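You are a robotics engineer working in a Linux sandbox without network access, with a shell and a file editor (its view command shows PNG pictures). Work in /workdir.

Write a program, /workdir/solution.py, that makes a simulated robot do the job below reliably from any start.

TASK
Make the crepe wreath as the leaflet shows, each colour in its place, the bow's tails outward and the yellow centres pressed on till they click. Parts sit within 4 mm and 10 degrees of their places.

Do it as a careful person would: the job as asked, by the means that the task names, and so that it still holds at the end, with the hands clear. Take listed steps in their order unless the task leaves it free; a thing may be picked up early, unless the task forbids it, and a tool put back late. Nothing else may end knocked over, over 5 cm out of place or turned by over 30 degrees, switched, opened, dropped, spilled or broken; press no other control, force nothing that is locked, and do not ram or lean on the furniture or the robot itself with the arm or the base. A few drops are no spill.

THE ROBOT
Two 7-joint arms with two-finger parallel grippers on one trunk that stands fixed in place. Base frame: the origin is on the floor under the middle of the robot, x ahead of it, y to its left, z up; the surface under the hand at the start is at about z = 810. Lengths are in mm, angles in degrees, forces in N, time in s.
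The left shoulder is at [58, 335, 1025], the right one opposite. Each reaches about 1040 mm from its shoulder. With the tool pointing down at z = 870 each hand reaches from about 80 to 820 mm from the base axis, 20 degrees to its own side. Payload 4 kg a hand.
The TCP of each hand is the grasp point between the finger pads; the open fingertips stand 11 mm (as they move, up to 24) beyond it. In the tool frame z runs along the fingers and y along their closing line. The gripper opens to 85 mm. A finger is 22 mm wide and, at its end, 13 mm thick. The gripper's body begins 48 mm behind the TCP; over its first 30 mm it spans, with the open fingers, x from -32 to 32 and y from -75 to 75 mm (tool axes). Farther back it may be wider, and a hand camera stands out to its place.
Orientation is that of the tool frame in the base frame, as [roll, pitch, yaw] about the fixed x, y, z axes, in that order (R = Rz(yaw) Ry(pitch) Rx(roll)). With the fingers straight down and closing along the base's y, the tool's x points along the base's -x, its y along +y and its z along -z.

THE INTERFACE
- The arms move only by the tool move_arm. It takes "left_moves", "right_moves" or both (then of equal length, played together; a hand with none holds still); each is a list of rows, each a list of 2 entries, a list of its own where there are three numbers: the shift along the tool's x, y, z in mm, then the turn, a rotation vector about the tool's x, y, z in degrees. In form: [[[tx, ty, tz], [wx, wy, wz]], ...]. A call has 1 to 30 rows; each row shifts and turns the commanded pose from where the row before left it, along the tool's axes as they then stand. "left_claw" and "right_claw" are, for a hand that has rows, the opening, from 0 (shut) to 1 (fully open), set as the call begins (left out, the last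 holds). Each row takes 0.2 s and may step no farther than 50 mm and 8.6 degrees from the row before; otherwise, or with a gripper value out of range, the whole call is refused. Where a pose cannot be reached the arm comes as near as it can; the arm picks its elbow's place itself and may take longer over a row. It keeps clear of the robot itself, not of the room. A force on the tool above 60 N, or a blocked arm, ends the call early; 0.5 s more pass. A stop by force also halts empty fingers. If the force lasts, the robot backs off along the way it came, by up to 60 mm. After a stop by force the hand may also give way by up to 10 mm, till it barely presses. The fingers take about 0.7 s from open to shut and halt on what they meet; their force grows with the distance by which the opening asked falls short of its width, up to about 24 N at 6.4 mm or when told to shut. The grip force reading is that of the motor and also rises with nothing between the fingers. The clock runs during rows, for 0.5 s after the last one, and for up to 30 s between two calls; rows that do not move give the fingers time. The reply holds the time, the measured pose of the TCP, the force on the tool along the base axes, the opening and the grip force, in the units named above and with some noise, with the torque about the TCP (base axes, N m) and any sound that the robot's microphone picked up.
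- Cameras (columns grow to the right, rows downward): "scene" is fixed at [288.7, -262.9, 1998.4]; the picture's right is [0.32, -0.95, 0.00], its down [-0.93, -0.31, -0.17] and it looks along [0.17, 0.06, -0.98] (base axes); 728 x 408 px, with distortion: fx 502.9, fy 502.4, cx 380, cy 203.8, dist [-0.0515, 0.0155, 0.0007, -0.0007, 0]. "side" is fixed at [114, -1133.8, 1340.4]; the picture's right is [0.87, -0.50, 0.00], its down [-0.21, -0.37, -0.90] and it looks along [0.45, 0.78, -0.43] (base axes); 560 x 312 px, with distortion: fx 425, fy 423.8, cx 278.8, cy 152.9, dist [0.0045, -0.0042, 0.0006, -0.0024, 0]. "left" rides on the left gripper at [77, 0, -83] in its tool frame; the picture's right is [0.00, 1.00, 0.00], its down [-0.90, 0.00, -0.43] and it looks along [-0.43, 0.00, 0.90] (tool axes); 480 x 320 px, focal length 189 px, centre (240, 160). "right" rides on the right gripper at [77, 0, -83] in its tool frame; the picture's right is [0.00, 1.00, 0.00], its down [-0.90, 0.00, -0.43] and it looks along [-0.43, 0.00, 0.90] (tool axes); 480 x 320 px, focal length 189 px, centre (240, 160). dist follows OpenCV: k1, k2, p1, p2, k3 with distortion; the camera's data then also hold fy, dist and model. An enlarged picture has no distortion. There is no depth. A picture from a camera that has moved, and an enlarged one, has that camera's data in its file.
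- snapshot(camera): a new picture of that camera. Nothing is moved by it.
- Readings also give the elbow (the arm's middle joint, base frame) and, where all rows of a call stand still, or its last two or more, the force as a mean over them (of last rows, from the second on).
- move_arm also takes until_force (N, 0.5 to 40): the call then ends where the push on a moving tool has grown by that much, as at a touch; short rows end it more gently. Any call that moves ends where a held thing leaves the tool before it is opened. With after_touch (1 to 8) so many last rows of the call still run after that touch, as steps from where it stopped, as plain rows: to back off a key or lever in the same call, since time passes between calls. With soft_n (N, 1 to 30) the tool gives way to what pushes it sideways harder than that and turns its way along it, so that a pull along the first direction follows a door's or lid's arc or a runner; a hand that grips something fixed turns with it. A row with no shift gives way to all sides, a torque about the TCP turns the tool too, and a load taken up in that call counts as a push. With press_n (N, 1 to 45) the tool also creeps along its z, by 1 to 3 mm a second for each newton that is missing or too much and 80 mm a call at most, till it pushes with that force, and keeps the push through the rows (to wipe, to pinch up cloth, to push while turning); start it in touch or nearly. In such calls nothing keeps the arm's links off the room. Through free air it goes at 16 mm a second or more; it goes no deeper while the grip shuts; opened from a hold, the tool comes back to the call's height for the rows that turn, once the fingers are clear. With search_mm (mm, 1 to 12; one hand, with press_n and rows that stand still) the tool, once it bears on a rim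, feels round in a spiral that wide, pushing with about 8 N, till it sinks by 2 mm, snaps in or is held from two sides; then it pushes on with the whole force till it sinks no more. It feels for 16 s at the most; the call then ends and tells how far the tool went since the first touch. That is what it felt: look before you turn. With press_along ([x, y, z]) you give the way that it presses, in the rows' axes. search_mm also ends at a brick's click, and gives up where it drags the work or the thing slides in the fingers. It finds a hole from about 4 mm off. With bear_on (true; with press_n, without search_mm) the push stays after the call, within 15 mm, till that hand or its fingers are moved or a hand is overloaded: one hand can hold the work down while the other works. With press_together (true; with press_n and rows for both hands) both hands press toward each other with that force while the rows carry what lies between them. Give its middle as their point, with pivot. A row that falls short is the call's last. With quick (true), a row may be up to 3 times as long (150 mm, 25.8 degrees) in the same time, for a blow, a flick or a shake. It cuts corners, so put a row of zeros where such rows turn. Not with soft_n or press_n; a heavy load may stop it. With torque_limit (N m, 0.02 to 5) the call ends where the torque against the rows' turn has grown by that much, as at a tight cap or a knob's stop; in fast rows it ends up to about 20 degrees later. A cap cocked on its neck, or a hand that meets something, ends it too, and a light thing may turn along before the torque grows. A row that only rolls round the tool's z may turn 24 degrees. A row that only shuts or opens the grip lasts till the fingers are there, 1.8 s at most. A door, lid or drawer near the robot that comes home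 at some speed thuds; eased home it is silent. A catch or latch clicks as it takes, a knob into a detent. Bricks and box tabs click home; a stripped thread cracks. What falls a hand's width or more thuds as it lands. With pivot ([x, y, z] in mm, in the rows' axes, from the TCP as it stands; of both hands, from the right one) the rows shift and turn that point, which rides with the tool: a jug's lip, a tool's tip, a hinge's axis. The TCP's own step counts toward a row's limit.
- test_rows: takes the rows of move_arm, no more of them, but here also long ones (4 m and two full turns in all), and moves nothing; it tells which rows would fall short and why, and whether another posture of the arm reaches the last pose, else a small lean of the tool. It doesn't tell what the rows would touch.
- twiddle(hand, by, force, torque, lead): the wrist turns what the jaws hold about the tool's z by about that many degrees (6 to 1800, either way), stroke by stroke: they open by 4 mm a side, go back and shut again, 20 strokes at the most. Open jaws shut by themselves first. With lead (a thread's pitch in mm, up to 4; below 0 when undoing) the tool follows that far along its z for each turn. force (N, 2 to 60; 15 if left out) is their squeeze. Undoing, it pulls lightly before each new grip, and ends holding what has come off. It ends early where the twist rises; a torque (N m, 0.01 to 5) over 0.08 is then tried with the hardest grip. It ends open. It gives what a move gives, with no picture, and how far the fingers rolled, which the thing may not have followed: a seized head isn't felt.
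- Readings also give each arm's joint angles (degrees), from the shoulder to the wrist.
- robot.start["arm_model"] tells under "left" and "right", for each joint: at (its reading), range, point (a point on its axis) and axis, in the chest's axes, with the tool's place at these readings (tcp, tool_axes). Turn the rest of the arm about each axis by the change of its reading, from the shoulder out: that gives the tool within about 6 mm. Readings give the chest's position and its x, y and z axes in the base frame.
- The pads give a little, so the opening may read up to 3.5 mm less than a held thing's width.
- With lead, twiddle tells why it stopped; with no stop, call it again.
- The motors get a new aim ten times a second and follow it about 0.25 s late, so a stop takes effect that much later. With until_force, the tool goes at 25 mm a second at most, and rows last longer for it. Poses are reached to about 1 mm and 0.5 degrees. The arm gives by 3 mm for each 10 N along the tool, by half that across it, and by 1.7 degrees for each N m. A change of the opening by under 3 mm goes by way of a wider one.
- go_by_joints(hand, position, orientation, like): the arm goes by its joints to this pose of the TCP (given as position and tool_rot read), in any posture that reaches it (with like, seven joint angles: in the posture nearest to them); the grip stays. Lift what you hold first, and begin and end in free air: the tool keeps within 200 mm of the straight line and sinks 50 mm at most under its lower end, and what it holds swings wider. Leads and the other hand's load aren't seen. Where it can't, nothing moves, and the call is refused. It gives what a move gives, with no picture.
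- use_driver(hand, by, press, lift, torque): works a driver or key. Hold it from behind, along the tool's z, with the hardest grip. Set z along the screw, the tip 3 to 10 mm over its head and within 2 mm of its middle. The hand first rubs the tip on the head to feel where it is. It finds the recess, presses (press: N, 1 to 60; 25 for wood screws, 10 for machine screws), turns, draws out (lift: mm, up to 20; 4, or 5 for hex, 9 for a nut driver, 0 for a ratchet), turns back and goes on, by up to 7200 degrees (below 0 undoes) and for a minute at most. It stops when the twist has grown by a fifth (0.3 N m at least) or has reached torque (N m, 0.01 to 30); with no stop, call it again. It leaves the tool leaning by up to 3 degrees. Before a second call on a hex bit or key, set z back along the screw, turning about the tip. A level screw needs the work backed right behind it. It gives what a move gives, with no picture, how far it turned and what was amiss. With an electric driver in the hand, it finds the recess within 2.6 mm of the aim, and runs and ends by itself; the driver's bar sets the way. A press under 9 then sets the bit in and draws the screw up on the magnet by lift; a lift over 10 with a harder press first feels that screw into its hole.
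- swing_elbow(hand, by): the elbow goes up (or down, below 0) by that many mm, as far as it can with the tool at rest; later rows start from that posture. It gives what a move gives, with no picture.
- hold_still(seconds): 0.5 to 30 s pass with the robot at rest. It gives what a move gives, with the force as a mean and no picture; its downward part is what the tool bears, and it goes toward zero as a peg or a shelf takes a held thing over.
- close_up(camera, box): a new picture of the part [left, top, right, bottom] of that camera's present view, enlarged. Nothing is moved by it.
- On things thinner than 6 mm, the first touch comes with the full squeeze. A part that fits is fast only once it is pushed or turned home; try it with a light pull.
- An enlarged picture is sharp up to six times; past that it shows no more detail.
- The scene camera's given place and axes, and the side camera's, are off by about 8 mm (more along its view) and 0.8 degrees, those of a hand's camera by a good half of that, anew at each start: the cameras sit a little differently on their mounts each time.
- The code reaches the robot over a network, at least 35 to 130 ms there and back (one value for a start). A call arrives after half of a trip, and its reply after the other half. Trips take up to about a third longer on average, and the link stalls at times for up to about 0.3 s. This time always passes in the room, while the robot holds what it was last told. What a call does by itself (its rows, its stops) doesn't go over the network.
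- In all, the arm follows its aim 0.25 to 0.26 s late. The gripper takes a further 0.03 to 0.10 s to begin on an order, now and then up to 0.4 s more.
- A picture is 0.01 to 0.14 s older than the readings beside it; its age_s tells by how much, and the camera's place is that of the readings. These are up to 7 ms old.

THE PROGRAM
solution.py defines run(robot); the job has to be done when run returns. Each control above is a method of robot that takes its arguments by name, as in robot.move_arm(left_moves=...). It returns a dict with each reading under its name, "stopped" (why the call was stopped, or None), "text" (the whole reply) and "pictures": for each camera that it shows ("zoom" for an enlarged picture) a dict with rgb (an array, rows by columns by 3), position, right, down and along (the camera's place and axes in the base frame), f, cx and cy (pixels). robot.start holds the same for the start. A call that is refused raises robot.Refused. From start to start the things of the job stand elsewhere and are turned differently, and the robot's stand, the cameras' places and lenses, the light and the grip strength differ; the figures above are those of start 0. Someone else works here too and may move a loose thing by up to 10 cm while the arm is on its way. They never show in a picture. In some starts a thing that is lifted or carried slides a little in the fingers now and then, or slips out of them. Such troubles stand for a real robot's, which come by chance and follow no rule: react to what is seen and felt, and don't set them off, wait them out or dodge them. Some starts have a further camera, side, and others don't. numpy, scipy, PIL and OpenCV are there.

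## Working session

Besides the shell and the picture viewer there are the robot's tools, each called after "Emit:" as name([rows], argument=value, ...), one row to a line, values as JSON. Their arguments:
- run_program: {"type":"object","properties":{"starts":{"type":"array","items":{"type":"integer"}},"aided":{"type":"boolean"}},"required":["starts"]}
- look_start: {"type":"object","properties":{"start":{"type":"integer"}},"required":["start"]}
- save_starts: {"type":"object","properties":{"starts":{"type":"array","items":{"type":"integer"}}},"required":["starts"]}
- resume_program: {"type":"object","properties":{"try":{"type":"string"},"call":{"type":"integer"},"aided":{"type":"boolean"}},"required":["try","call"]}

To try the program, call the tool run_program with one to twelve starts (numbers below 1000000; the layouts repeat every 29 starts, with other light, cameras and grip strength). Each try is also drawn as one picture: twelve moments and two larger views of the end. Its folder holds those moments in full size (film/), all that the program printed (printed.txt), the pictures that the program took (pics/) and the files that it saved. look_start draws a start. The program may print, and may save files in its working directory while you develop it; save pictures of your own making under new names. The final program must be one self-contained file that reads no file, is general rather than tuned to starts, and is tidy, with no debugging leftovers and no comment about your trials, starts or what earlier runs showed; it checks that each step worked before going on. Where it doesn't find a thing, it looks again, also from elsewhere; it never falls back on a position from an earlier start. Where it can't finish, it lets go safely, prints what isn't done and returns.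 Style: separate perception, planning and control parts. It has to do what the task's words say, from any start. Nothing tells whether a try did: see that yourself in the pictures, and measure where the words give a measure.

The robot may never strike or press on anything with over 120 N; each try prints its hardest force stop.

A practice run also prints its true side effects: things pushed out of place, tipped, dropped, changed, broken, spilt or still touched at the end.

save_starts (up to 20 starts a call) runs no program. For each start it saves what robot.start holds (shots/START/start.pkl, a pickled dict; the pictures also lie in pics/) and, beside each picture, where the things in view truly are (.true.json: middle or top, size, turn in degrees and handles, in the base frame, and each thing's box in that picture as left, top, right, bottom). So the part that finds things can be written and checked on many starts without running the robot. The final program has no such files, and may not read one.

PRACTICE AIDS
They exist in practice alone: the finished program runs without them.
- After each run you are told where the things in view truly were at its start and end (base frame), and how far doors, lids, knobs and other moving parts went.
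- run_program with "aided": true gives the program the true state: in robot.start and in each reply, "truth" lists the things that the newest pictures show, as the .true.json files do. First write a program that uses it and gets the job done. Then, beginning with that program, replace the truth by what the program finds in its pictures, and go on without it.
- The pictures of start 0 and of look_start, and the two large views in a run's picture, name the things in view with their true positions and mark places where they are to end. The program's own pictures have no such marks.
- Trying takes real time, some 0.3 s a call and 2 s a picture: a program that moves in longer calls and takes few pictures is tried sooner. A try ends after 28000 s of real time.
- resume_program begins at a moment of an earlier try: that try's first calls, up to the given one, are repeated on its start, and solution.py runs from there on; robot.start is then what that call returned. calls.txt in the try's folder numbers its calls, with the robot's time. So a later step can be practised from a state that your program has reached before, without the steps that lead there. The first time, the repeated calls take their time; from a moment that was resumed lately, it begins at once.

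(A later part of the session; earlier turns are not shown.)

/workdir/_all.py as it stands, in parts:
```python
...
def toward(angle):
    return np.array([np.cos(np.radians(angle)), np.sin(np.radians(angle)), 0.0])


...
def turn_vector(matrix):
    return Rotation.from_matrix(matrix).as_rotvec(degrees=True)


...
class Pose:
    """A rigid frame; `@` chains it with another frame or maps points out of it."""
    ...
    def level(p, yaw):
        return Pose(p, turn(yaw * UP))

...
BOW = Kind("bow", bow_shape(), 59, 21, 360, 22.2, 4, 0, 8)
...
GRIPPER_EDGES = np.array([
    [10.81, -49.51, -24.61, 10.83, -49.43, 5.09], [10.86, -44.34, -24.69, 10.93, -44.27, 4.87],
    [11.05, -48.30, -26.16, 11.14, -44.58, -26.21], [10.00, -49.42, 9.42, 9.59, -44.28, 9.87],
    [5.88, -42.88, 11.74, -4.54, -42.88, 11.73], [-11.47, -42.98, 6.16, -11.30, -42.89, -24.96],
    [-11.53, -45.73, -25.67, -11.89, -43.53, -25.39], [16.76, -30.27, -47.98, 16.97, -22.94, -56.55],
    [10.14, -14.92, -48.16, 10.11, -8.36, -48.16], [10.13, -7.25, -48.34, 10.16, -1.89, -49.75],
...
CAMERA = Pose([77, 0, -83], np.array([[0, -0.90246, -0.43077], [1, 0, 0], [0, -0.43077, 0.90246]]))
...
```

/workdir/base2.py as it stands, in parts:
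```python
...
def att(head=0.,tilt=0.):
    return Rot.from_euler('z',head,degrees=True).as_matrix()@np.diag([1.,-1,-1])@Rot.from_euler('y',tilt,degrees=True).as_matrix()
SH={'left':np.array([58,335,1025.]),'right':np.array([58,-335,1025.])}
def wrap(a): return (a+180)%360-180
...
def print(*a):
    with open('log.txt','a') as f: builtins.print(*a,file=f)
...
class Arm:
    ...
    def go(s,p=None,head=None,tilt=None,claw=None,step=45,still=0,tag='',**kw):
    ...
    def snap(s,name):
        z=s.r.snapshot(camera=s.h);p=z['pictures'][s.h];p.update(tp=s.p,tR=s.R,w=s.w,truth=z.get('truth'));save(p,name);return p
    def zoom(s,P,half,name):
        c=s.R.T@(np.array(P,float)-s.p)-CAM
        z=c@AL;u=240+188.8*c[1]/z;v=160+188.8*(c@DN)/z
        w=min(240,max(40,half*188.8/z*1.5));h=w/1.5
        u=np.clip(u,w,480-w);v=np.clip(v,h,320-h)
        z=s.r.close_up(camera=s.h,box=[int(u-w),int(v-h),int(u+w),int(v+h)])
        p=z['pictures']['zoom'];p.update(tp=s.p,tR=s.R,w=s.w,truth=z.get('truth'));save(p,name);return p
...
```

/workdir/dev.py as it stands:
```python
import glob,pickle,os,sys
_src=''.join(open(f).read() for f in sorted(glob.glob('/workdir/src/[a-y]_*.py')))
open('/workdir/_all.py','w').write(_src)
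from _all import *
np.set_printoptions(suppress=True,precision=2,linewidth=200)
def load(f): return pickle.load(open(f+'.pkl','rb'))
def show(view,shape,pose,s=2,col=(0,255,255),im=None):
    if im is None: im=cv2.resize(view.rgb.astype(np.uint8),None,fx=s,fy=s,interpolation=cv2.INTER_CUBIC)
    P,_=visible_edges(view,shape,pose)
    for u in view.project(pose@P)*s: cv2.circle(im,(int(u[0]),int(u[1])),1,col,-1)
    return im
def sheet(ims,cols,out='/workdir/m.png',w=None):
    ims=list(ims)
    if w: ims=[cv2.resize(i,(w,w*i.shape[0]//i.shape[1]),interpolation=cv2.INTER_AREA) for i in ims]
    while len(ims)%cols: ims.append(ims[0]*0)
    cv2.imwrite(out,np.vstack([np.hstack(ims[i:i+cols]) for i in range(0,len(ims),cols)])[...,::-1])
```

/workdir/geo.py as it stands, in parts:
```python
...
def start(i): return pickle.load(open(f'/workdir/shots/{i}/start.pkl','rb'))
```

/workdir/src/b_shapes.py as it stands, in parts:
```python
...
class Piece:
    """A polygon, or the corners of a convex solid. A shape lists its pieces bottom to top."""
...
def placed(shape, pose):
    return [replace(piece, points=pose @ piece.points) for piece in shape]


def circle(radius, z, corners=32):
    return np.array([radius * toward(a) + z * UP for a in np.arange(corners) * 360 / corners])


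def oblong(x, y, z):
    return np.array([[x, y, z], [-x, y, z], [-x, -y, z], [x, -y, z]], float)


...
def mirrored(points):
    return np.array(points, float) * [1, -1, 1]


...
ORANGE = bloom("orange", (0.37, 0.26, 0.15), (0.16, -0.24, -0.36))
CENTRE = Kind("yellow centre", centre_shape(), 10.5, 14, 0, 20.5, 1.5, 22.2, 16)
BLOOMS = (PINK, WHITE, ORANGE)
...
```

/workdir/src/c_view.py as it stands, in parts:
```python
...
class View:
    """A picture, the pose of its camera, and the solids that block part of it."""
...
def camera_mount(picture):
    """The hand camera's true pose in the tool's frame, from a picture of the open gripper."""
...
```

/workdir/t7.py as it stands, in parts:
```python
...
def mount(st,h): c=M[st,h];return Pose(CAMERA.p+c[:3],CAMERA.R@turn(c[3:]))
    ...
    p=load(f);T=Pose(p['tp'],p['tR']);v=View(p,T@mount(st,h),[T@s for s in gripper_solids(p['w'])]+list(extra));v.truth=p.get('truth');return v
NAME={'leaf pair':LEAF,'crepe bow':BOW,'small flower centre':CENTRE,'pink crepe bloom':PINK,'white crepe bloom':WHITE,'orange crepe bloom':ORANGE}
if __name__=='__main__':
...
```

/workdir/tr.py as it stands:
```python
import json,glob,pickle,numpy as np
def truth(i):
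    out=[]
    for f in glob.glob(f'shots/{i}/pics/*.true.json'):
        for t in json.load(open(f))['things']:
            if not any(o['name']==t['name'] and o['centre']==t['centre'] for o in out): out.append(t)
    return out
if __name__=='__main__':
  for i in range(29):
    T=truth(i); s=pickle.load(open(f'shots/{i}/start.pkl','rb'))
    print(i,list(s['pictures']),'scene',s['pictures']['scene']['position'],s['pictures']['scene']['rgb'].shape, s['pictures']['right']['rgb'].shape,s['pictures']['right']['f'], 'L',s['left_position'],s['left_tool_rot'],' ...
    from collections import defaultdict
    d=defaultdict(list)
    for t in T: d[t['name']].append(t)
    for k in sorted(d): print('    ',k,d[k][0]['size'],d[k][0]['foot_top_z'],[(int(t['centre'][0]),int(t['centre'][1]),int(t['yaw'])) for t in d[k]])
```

View /workdir/start0/pics/000_scene.png

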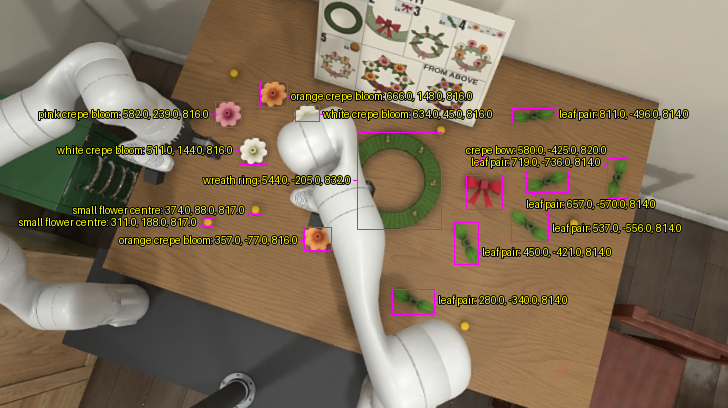

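```bash
cd /workdir; ls runs runs/008_start9 runs/009_start8; cat runs/008_start9/log.txt | head -90; python -c "
import pickle
s=pickle.load(open('shots/0/start.pkl','rb'));print(s.keys());print(s['arm_model'])"
```

```text
runs:
003_start0
004_start0
005_start0
005_start3
005_start5
005_start6
006_start0
006_start10
006_start12
006_start13
006_start17
006_start5
007_start0
007_start17
007_start9
008_start17
008_start9
009_start0
009_start14
009_start15
009_start17
009_start21
009_start24
009_start26
009_start3
009_start8
009_start9

runs/008_start9:
bloom_a.pkl
bloom_a.png
bloom_b.pkl
bloom_b.png
bloom_c.pkl
bloom_c.png
bloom_d.pkl
bloom_d.png
bloom_e.pkl
bloom_e.png
bloom_f.pkl
bloom_f.png
bloom_g.pkl
bloom_g.png
bloom_h.pkl
bloom_h.png
bloom_i.pkl
bloom_i.png
bow_a.pkl
bow_a.png
bow_b.pkl
bow_b.png
bow_c.pkl
bow_c.png
bow_d.pkl
bow_d.png
bow_e.pkl
bow_e.png
bow_f.pkl
bow_f.png
bow_g.pkl
bow_g.png
bow_h.pkl
bow_h.png
bow_i.pkl
bow_i.png
calls.txt
centre_a.pkl
centre_a.png
centre_b.pkl
centre_b.png
centre_c.pkl
centre_c.png
centre_d.pkl
centre_d.png
centre_e.pkl
centre_e.png
centre_f.pkl
centre_f.png
centre_g.pkl
centre_g.png
centre_h.pkl
centre_h.png
centre_i.pkl
centre_i.png
film
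film.png
leaf_a.pkl
leaf_a.png
leaf_b.pkl
leaf_b.png
leaf_c.pkl
leaf_c.png
leaf_d.pkl
leaf_d.png
leaf_e.pkl
leaf_e.png
leaf_f.pkl
leaf_f.png
leaf_g.pkl
leaf_g.png
leaf_h.pkl
leaf_h.png
leaf_i.pkl
leaf_i.png
log.txt
pics
printed.txt
solution.py

runs/009_start8:
calls.txt
film
film.png
left_fa.pkl
left_fa.png
left_fb.pkl
left_fb.png
left_fc.pkl
left_fc.png
left_sur0.pkl
left_sur0.png
left_sur1.pkl
left_sur1.png
left_sur2.pkl
left_sur2.png
left_sur3.pkl
left_sur3.png
log.txt
panel.pkl
panel.png
pics
printed.txt
right_fa.pkl
right_fa.png
right_fb.pkl
right_fb.png
right_fc.pkl
right_fc.png
right_sur0.pkl
right_sur0.png
right_sur1.pkl
right_sur1.png
right_sur2.pkl
right_sur2.png
right_sur3.pkl
right_sur3.png
solution.py
 l [ 280.5  480.4 1119. ] 10 0 err [ 0.5  0.4 -1. ] [0.08 0.12 0.4 ] F [-0.4, 0.2, 1.0] T [0.02, -0.02, -0.03] w 85.1 0.2 None 5.4 
bow r [ 723.4 -456.3  927.9] -12 0 err [-0.68  0.53 -2.1 ] [0.02 0.1  0.3 ] F [1.1, 0.6, 0.3] T [0.02, 0.0, 0.01] w 38.0 0.0 None 11.1 
 r [ 724.6 -457.7  861.1] -12 0 err [ 0.52 -0.87  1.1 ] [ 0.04  0.2  -0.2 ] F [0.5, 0.0, 0.9] T [0.0, -0.03, 0.03] w 38.0 0.1 None 12.2 
down r [ 724.9 -457.7  840.5] -12 0 err [ 0.82 -0.87  1.4 ] [ 0.01  0.03 -0.13] F [1.0, -0.3, 0.0] T [0.0, -0.01, 0.02] w 38.0 0.1 None 14.4 
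 r [ 724.8 -457.7  840.9] -12 0 err [ 0.44 -0.57  1.32] [ 0.01  0.03 -0.13] F [0.7, 0.2, 0.2] T [-0.03, 0.03, 0.0] w 38.0 0.0 None 15.3 
grip r [ 724.8 -457.7  840.9] -12 0 err [ 0.44 -0.57  1.32] [ 0.01  0.03 -0.13] F [0.0, 0.4, -0.7] T [0.0, -0.02, 0.01] w 22.1 44.2 None 17.2 
lift r [ 723.1 -456.3  921.6] -12 0 err [-1.26  0.83  2.02] [ 0.01  0.03 -0.13] F [0.6, 0.1, 0.2] T [-0.01, 0.01, 0.02] w 22.1 43.6 None 18.8 
 r [ 458.7 -151.5  916.3] -90 0 err [ 0.7 -1.5  1.4] [-0.2  0.  -0.1] F [-0.2, 1.1, -0.3] T [0.04, 0.0, -0.01] w 22.1 43.5 None 21.9 
{'name': 'wreath ring', 'centre': [558.0, -150.0, 832.0], 'size': [240.0, 239.0, 44.0], 'yaw': -90.0, 'tilt': 0, 'foot_top_z': [810.0, 854.0]}
over r [ 457.7 -149.   871.4] -90 0 err [-0.3  1.   0.5] [-0.2  0.  -0.1] F [-0.2, 0.0, -0.1] T [-0.05, -0.01, 0.01] w 22.1 44.2 None 23.4 
insert r [ 458.  -148.9  867.8] -90 0 err [ 0.   1.1 14.9] [-0.15  0.   -0.08] F [-0.3, 0.1, 0.7] T [0.0, -0.01, 0.03] w 22.1 43.7 stopped in row 4 (right hand): the force on the tool changed by as much as was asked; the commanded pose now lies on the row's line, as far along as the tool got 24.9 
  gap 12.899999999999977
clock: 24.9
left_position: [280.5, 480.3, 1119.1]
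left_tool_rot: [-179.8, 0.1, 10.2]
left_contact_force: [-0.1, -0.1, -0.5]
left_wrist_torque: [-0.02, 0.02, 0.01]
left_grip_width: 85.1
left_grasp_force: 0.0
left_joint angles: [-42.9, -6.3, -7.5, 98.8, -0.6, 87.4, 25.4]
left_elbow: [22.0, 303.6, 1443.1]
right_position: [458.0, -148.9, 867.8]
right_tool_rot: [-180.0, -0.2, -90.1]
right_contact_force: [-0.3, 0.1, 0.7]
right_wrist_torque: [0.0, -0.01, 0.03]
right_grip_width: 22.1
right_grasp_force: 43.7
right_joint angles: [47.2, 32.1, 33.3, 104.2, -21.9, 50.5, -93.7]
right_elbow: [217.8, -167.6, 1379.7]
right joints allow a turn about the tool's z of: [120.0, -350.0]
chest position: [-0.1, -0.1, 1024.8]
chest axes: [[1.0, 0.0, 0.0], [0.0, 1.0, 0.0], [0.0, 0.0, 1.0]]
stopped in row 4 (right hand): the force on the tool changed by as much as was asked; the commanded pose now lies on the row's line, as far along as the tool got
 r [ 458.1 -148.9  867.8] -90 0 err [0.1 0.  0. ] [-0.15  0.   -0.08] F [-0.3, 0.4, 0.0] T [0.03, 0.0, 0.02] w 22.1 43.7 None 26.0 
press r [ 458.4 -148.7  867.7] -90 0 err [ 0.4  0.2 -0.1] [-0.15  0.   -0.08] F [-2.1, -1.7, 7.9] T [-0.05, 0.08, -0.02] w 22.1 43.4 None 28.3 
  gap 12.800000000000068
clock: 28.3
left_position: [280.3, 480.3, 1119.1]
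left_tool_rot: [-179.8, 0.1, 10.2]
left_contact_force: [0.2, 0.3, -0.2]
left_mean force: [0.14, -0.03, 0.14]
left_wrist_torque: [0.01, -0.03, 0.0]
left_grip_width: 85.1
left_grasp_force: 0.0
left_joint angles: [-42.9, -6.3, -7.5, 98.8, -0.6, 87.4, 25.4]
left_elbow: [22.0, 303.6, 1443.1]
right_position: [458.4, -148.7, 867.7]
right_tool_rot: [-180.0, -0.2, -90.1]
right_contact_force: [-2.1, -1.7, 7.9]
right_mean force: [-1.63, -0.86, 7.68]
right_wrist_torque: [-0.05, 0.08, -0.02]
right_grip_width: 22.1
right_grasp_force: 43.4
right_joint angles: [47.1, 32.1, 33.3, 104.1, -22.0, 50.4, -93.7]
right_elbow: [218.5, -166.9, 1379.5]
right joints allow a turn about the tool's z of: [120.0, -350.0]
chest position: [-0.3, -0.1, 1024.8]
chest axes: [[1.0, 0.0, 0.0002], [0.0, 1.0, 0.0], [-0.0002, 0.0, 1.0]]
 r [ 458.5 -148.6  867.7] -90 0 err [0.1 0.1 0. ] [-0.15  0.   -0.08] F [-2.5, -0.9, 7.4] T [-0.04, 0.04, 0.01] w 22.1 43.2 None 29.5 
open r [ 458.5 -148.6  867.8] -90 0 err [0.1 0.1 0.1] [-0.15  0.   -0.08] F [-0.6, -0.7, 0.1] T [-0.02, 0.0, 0.01] w 37.8 0.0 None 31.4 
 r [ 458.4 -148.8  944.2] -90 0 err [ 0.  -0.1 -3.5] [-0.05 -0.2  -0.08] F [-0.6, -0.3, 0.3] T [0.01, -0.01, 0.06] w 37.8 0.0 None 32.8 
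[{'name': 'crepe bow', 'centre': [439.0, -144.0, 845.0], 'size': [73.0, 84.0, 21.0], 'yaw': -180.0, 'tilt': 21, 'foot_top_z': [821.0, 870.0]}] [{'name': 'wreath ring', 'centre': [558.0, -150.0, 832.0], 'size': [240.0, 239.0, 44.0], 'yaw': -90.0, 'tilt': 0, 'foot_top_z': [810.0, 854.0]}]
leaf r [ 594.6 -301.1  927.9] 359 0 err [-0.4 -0.1 -2.1] [ 0.1 -0.1  0. ] F [0.0, -0.3, -0.2] T [0.0, -0.03, 0.01] w 34.1 0.1 None 36.3 
 r [ 594.2 -301.6  860.6] 359 0 err [-0.8 -0.6  0.6] [ 0.1 -0.1 -0.1] F [0.1, 0.5, 0.2] T [-0.04, 0.04, -0.03] w 34.1 0.0 None 37.6 
down r [ 595.1 -301.7  835.2] 359 0 err [ 0.1 -0.7 -0.4] [ 0.08 -0.08  0.02] F [-0.1, -0.4, 0.0] T [0.02, -0.01, -0.01] w 34.1 0.1 None 39.9 
 r [ 595.2 -301.7  835.4] 359 0 err [ 0.17 -0.52 -0.09] [ 0.08 -0.08  0.02] F [0.1, 0.6, 0.3] T [0.0, 0.03, 0.02] w 34.1 0.1 None 40.9 
grip r [ 595.2 -301.6  835.4] 359 0 err [ 0.17 -0.42 -0.09] [ 0.08 -0.08  0.02] F [0.1, -0.2, 0.4] T [-0.02, 0.02, 0.01] w 20.2 44.2 None 42.8 
lift r [ 596.1 -300.6  917.6] 359 0 err [1.07 0.58 2.11] [ 0.08 -0.18 -0.08] F [-1.1, 0.1, -0.4] T [0.0, 0.01, 0.04] w 20.2 43.8 None 44.3 
 r [ 495.6 -228.2  908.4] 51 0 err [-0.05 -0.02 -1.  ] [-0.03 -0.36 -0.23] F [0.5, 0.4, 0.6] T [0.0, 0.03, 0.03] w 20.2 43.5 None 46.8 
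{'name': 'wreath ring', 'centre': [558.0, -150.0, 832.0], 'size': [240.0, 239.0, 44.0], 'yaw': -90.0, 'tilt': 0, 'foot_top_z': [810.0, 854.0]}
over r [ 495.4 -228.2  881.2] 51 0 err [-0.25 -0.02 -1.2 ] [-0.08  0.06  0.27] F [0.8, 0.4, -0.1] T [0.0, 0.0, 0.0] w 20.2 43.8 None 48.1 
insert r [ 495.9 -227.9  849.4] 51 0 err [0.25 0.28 2.  ] [-0.07  0.05  0.23] F [-0.2, -0.1, 0.8] T [0.02, -0.01, -0.01] w 20.2 43.7 stopped in row 18 (right hand): the force on the tool changed by as much as was asked; the commanded pose now lies on the row's line, as far along as the tool got 52.7 
  gap 0.0
clock: 52.7
left_position: [280.5, 480.3, 1119.1]
left_tool_rot: [-179.8, 0.1, 10.2]
left_contact_force: [0.1, 0.3, -0.5]
left_wrist_torque: [0.01, -0.01, -0.03]
left_grip_width: 85.1
left_grasp_force: 0.1
left_joint angles: [-42.9, -6.3, -7.4, 98.8, -0.6, 87.4, 25.4]
left_elbow: [22.0, 303.6, 1443.1]
right_position: [495.9, -227.9, 849.4]
right_tool_rot: [-180.0, 0.1, 51.7]
right_contact_force: [-0.2, -0.1, 0.8]
right_wrist_torque: [0.02, -0.01, -0.01]
right_grip_width: 20.2
right_grasp_force: 43.7
right_joint angles: [12.5, 32.3, -0.8, 102.5, 0.7, 45.3, 38.0]
right_elbow: [280.0, -285.5, 1380.0]
dict_keys(['stopped', 'text', 'clock', 'left_position', 'left_tool_rot', 'left_contact_force', 'left_wrist_torque', 'left_grip_width', 'left_grasp_force', 'left_joint angles', 'left_elbow', 'right_position', 'right_tool_rot', 'right_contact_force', 'right_wrist_torque', 'right_grip_width', 'right_grasp_force', 'right_joint angles', 'right_elbow', 'chest position', 'chest axes', 'pictures', 'arm_model'])
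{'left': {'at': [-18.29, 22.61, -62.75, 82.41, 20.01, 86.9, 136.34], 'range': [[-175.0, 175.0], [-126.0, 126.0], [-175.0, 175.0], [2.0, 145.0], [-175.0, 175.0], [-117.0, 117.0], [-175.0, 175.0]], 'point': [[60.0, 330.0, -128.4], [58.3, 335.1, 0.0], [133.1, 366.5, 194.2], [205.8, 387.5, 390.6], [352.4, 239.4, 381.8], [428.8, 166.3, 376.3], [428.9, 166.0, 208.8]], 'axis': [[0.0, 0.0, -1.0], [-0.3138, 0.9495, 0.0], [0.365, 0.1206, 0.9232], [0.6355, 0.6923, -0.3417], [0.7226, -0.6893, -0.0525], [0.6902, 0.7236, 0.0], [0.0011, -0.001, -1.0]], 'slides': [False, False, False, False, False, False, False], 'tcp': [429.0, 165.8, 66.8], 'tool_axes': [[-1.0, -0.0002, -0.0011], [-0.0002, 1.0, -0.001], [0.0011, -0.001, -1.0]]}, 'right': {'at': [3.38, 21.65, -37.34, 80.9, 13.06, 81.81, 139.37], 'range': [[-175.0, 175.0], [-126.0, 126.0], [-175.0, 175.0], [2.0, 145.0], [-175.0, 175.0], [-117.0, 117.0], [-175.0, 175.0]], 'point': [[60.0, -330.0, -128.4], [60.3, -335.4, 0.0], [138.2, -337.2, 195.5], [211.8, -327.7, 392.5], [364.5, -188.6, 364.2], [444.0, -120.2, 349.1], [443.8, -120.1, 181.7]], 'axis': [[0.0, 0.0, 1.0], [-0.0589, 0.9983, 0.0], [-0.3682, -0.0217, -0.9295], [-0.6096, 0.7605, 0.2237], [-0.7514, -0.6443, 0.1425], [-0.6509, 0.7592, 0.0], [0.0001, 0.0, 1.0]], 'slides': [False, False, False, False, False, False, False], 'tcp': [443.8, -120.1, 39.6], 'tool_axes': [[-1.0, 0.0004, 0.0001], [0.0004, 1.0, 0.0], [-0.0001, 0.0, -1.0]]}}
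```

```bash
cd /workdir; cat > lay.py <<'E'
from dev import *
from tr import truth
from t7 import NAME
ims=[]
col={'bow':(255,0,0),'leaf pair':(0,160,0),'white bloom':(120,120,120),'pink bloom':(255,100,200),'orange bloom':(255,140,0),'yellow centre':(200,200,0)}
for i in range(29):
    im=np.full((230,380,3),255,np.uint8)
    def px(p): return (int(160-p[1]/4.2),int(260-p[0]/4.2))
    for t in truth(i):
        if t['name'] in NAME:
            k=NAME[t['name']];c=np.array(t['centre'])-(19.6*toward(t['yaw']) if k is BOW else 0)
            for pc in placed(k.shape,Pose.level(c,t['yaw'])):
                if pc.colour is not None: cv2.fillPoly(im,[cv2.convexHull(np.array([px(p) for p in pc.points]))],col[k.name])
        elif 'ring' in t['name']:
            cv2.circle(im,px(t['centre']),int(120/4.2),(0,90,0),2);cv2.circle(im,px(t['centre']),int(160/4.2),(190,190,190),1)
            cv2.circle(im,px(np.array(t['centre'])+100*toward(t['yaw']-90)),3,(255,0,0),-1)
        else:
            c=np.array(t['centre']);s=t['size']
            P=Pose.level(c,t['yaw'])@oblong(s[0]/2,s[1]/2,0);cv2.polylines(im,[np.array([px(p) for p in P])],True,(0,0,255),1)
            if i<2: print(t)
    for y in (335,-335): cv2.circle(im,px((58,y)),int(660/4.2),(200,200,255),1)
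    cv2.putText(im,str(i),(5,15),0,.5,(0,0,0));cv2.rectangle(im,(0,0),(379,229),(0,0,0));ims.append(im)
sheet(ims,5)
E
python lay.py; python - <<'E'
import sys;sys.path.insert(0,'/workdir')
from dev import *
ims=[cv2.imread(f'runs/008_start9/{n}_{s}.png')[...,::-1] for n in ('bow','leaf','bloom','centre') for s in 'adfh']
sheet(ims,4,'/workdir/m2.png',420)
E
```

```text
(no output)
```

View /workdir/m.png

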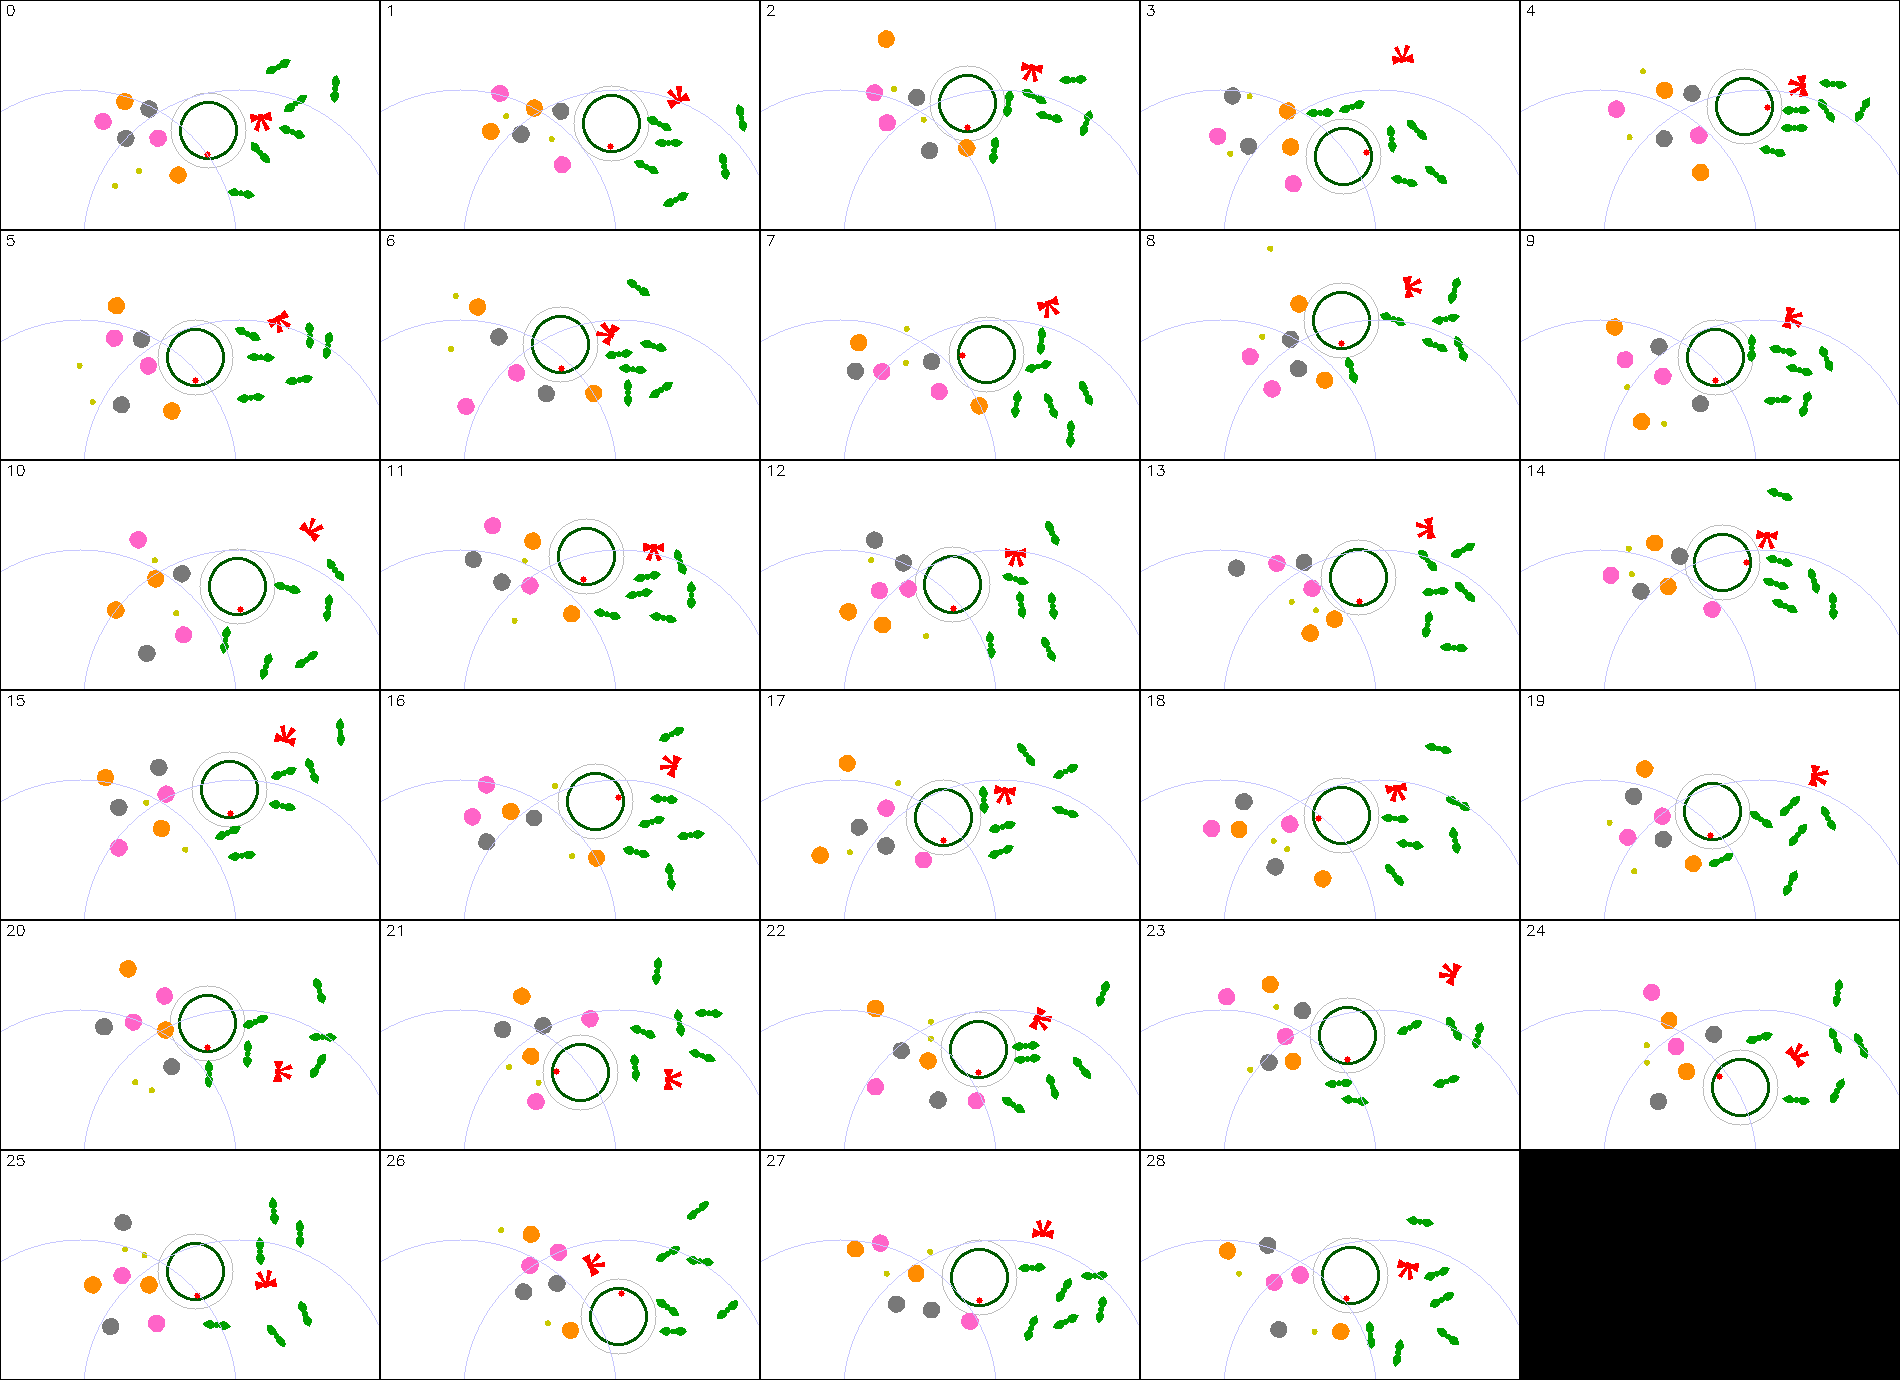

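View /workdir/m2.png

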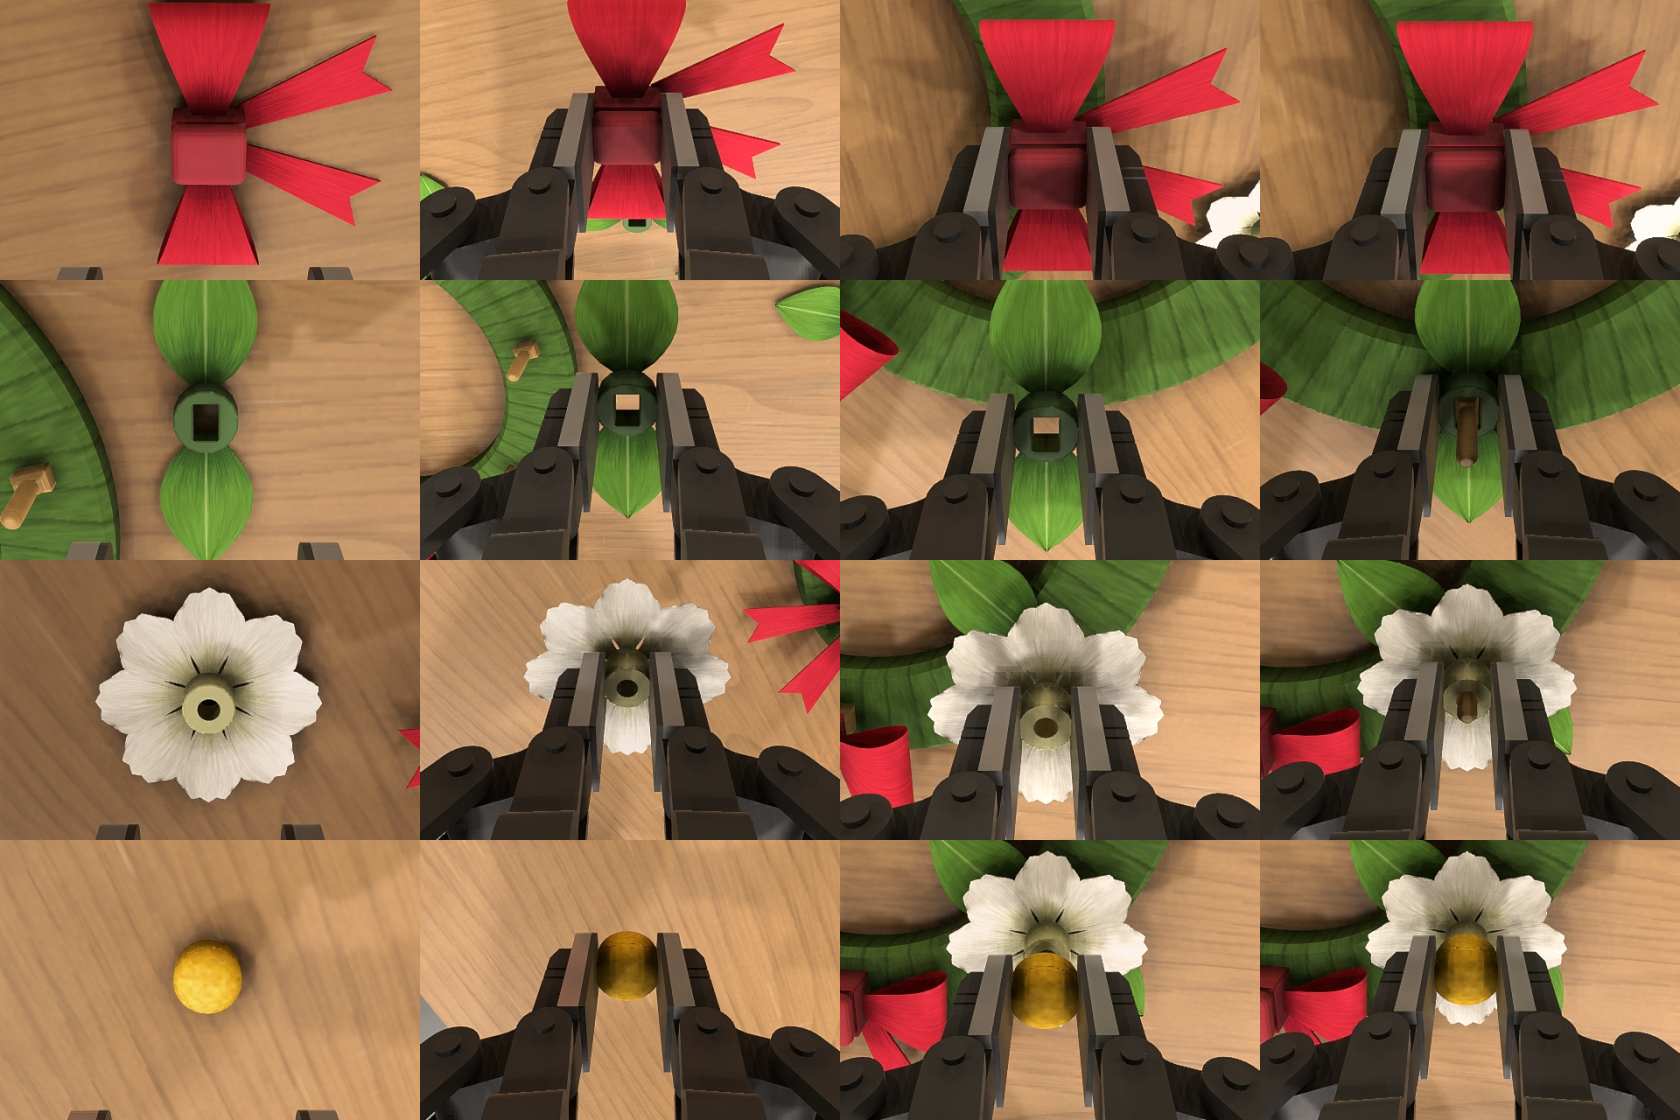

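```bash
cd /workdir; python - <<'E'
from dev import *
from t7 import mount
ims=[cv2.imread(f)[...,::-1] for f in sorted(glob.glob('runs/009_start*/panel.png'))]
for st,h in ((14,'left'),(8,'right')):
    p=load(f'runs/009_start{st}/{h}_fc');m,s=camera_mount(p);print(m.p-CAMERA.p,turn_vector(CAMERA.R.T@m.R),s, mount(st,h).p-CAMERA.p,turn_vector(CAMERA.R.T@mount(st,h).R),p['rgb'].shape)
    shape = [Piece(ends) for ends in np.vstack([GRIPPER_EDGES, mirrored(GRIPPER_EDGES)])]
    ims.append(cv2.resize(show(View(p,m),shape,Pose()),ims[0].shape[1::-1],interpolation=cv2.INTER_AREA))
sheet(ims,4,w=420)
E
```

```text
[-3.5   1.91  2.54] [ 0.58  0.23 -0.32] 0.6729857819905213 [-3.46  1.68  8.77] [ 0.55  0.34 -0.33] (320, 480, 3)
[-3.47  1.48  4.63] [-0.21 -0.45  0.11] 0.9904306220095693 [-3.54  1.44  4.57] [-0.15 -0.44  0.1 ] (320, 480, 3)
```

View /workdir/m.png

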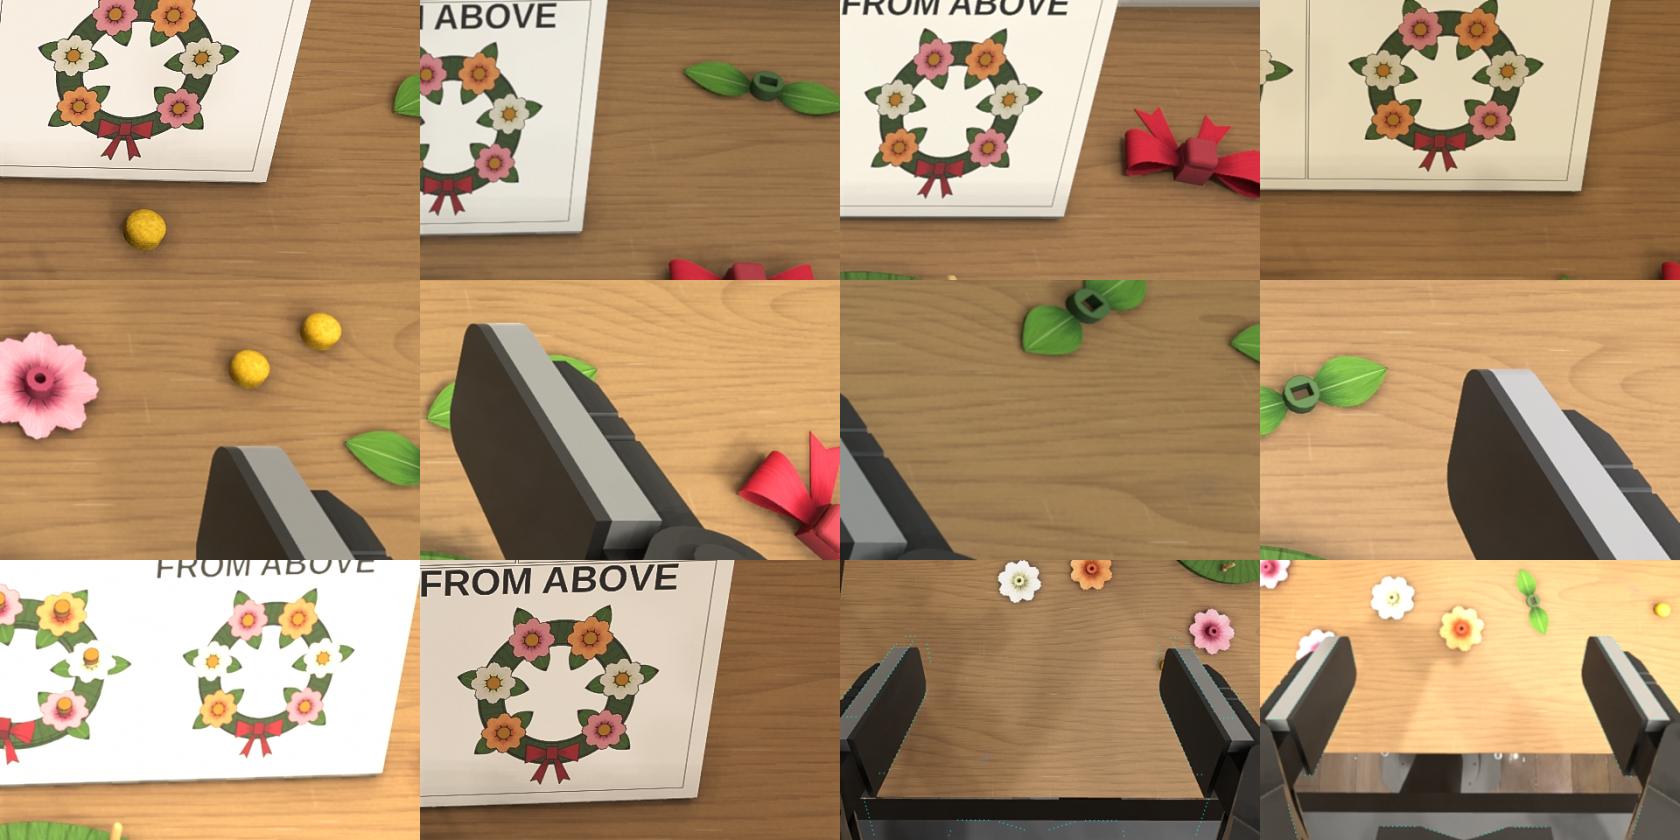

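```bash
cd /workdir; cat > e3.py <<'E'
def things(pic,key): return [t for t in pic['truth'] if key in t['name']]
def U(a): return np.array([np.cos(np.radians(a)),np.sin(np.radians(a)),0])
UP=np.array([0,0,1.])
def run(robot):
    L=Arm(robot,'left');A=Arm(robot,'right')
    L.go([280,500,1150],10,0)
    S=SH['right'];st=things(robot.start,'ring')[0]['centre'][0]
    def W(r,az,psi,tilt,tag):
        h=az+psi;p=S+r*U(az)+309.5*np.sin(np.radians(tilt))*U(h);p[2]=930
        t0=A.o['clock'];o=A.go(p,h,tilt,still=1,tag='x');builtins.print(tag,r,psi,tilt,'miss %.0f'%np.linalg.norm(A.p-p),'rot %.0f'%np.linalg.norm(Rot.from_matrix(A.R@att(h,tilt).T).as_rotvec(degrees=True)),np.round(o['right_joint angles']).astype(int),'elb',int(o['right_elbow'][2]),'t %.1f'%(o['clock']-t0),(o['stopped'] or '')[:150],file=open('j.txt','a'))
    if abs(st-544)<3:
        az=-25
        W(520,az,0,0,'home')
        for psi in (0,8,-20,40):
            W(700,az,psi,55,'far');W(620,az,psi,55,'hover');W(400,az,psi,55,'near');W(400,az,-psi-20,55,'swing');W(500,az,-60,0,'up');W(520,az,0,0,'home')
        W(400,az,40,40,'a');W(400,az,-40,40,'b');W(400,az,90,40,'c');W(600,az,-160,0,'d');W(690,az,160,0,'e');W(520,az,0,0,'home')
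        for r in (280,250,230,210,190): W(r,0,0,0,'inner')
        W(250,0,150,0,'inner');W(250,0,-150,0,'inner');W(520,0,0,0,'home')
        return
    def near(key,P): return min(things(robot.start,key),key=lambda t:np.linalg.norm(np.array(t['centre'])-P))
    def grab(name,t,off,rels,tilt,opening):
        A.go(S*[1,1,0]+[480,0,1000],0,0);p=A.snap('s');t=min(things(p,t['name']),key=lambda u:np.linalg.norm(np.array(u['centre'])-t['centre']))
        P=np.array([*t['centre'][:2],810.])+off*U(t['yaw'])
        h=min((t['yaw']+r for r in rels),key=lambda h:abs(wrap(h-A.az(P))));R=att(h,tilt);o=np.interp(tilt,[0,15,50],[0,7,9.5]);s=np.sin(np.radians(tilt))
        G=P+UP*(11-o)*s-R@[-o,0,24.1]
        A.go(G-R[:,2]*100,h,tilt,claw=opening/85,still=2,tag=name);A.zoom(P,60,name+'_a')
        A.go(G+UP*25);A.go(G-UP*1,step=2,until_force=3,tag='down');A.go(still=2)
        builtins.print(name,'psi %.0f'%wrap(h-A.az(P)),'touch %.1f'%(A.p[2]-G[2]),file=open('j.txt','a'));A.zoom(P+UP*8,60,name+'_b')
        A.go(claw=0,still=4,tag='grip');z=A.p.copy();A.zoom(P+UP*8,60,name+'_c');F=A.o['right_contact_force']
        A.go(A.cp+UP*60,still=2,tag='lift');p=A.zoom(A.p+R[:,2]*20,60,name+'_d')
        builtins.print('   w',A.w,F,[(u['centre'],u['tilt']) for u in things(p,t['name']) if u['centre'][2]>830],file=open('j.txt','a'))
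        A.go(z,step=3,until_force=3);A.go(claw=opening/85,still=3);A.go(A.cp-R[:,2]*100)
    lf=near('leaf',np.array([600,-500,814]));bow=near('bow',np.zeros(3))
    grab('leaf90',lf,0,(90,-90),0,30);grab('leaf45',lf,0,(45,-45,135,-135),40,30);grab('leaf90t',lf,0,(90,-90),40,30)
    grab('bow0',bow,-19.6,(0,180),0,27);grab('bow0t',bow,-19.6,(0,180),40,27);grab('bow90t',bow,-19.6,(90,-90),30,36)
E
cat base2.py e3.py > solution.py
```

```text
(no output)
```

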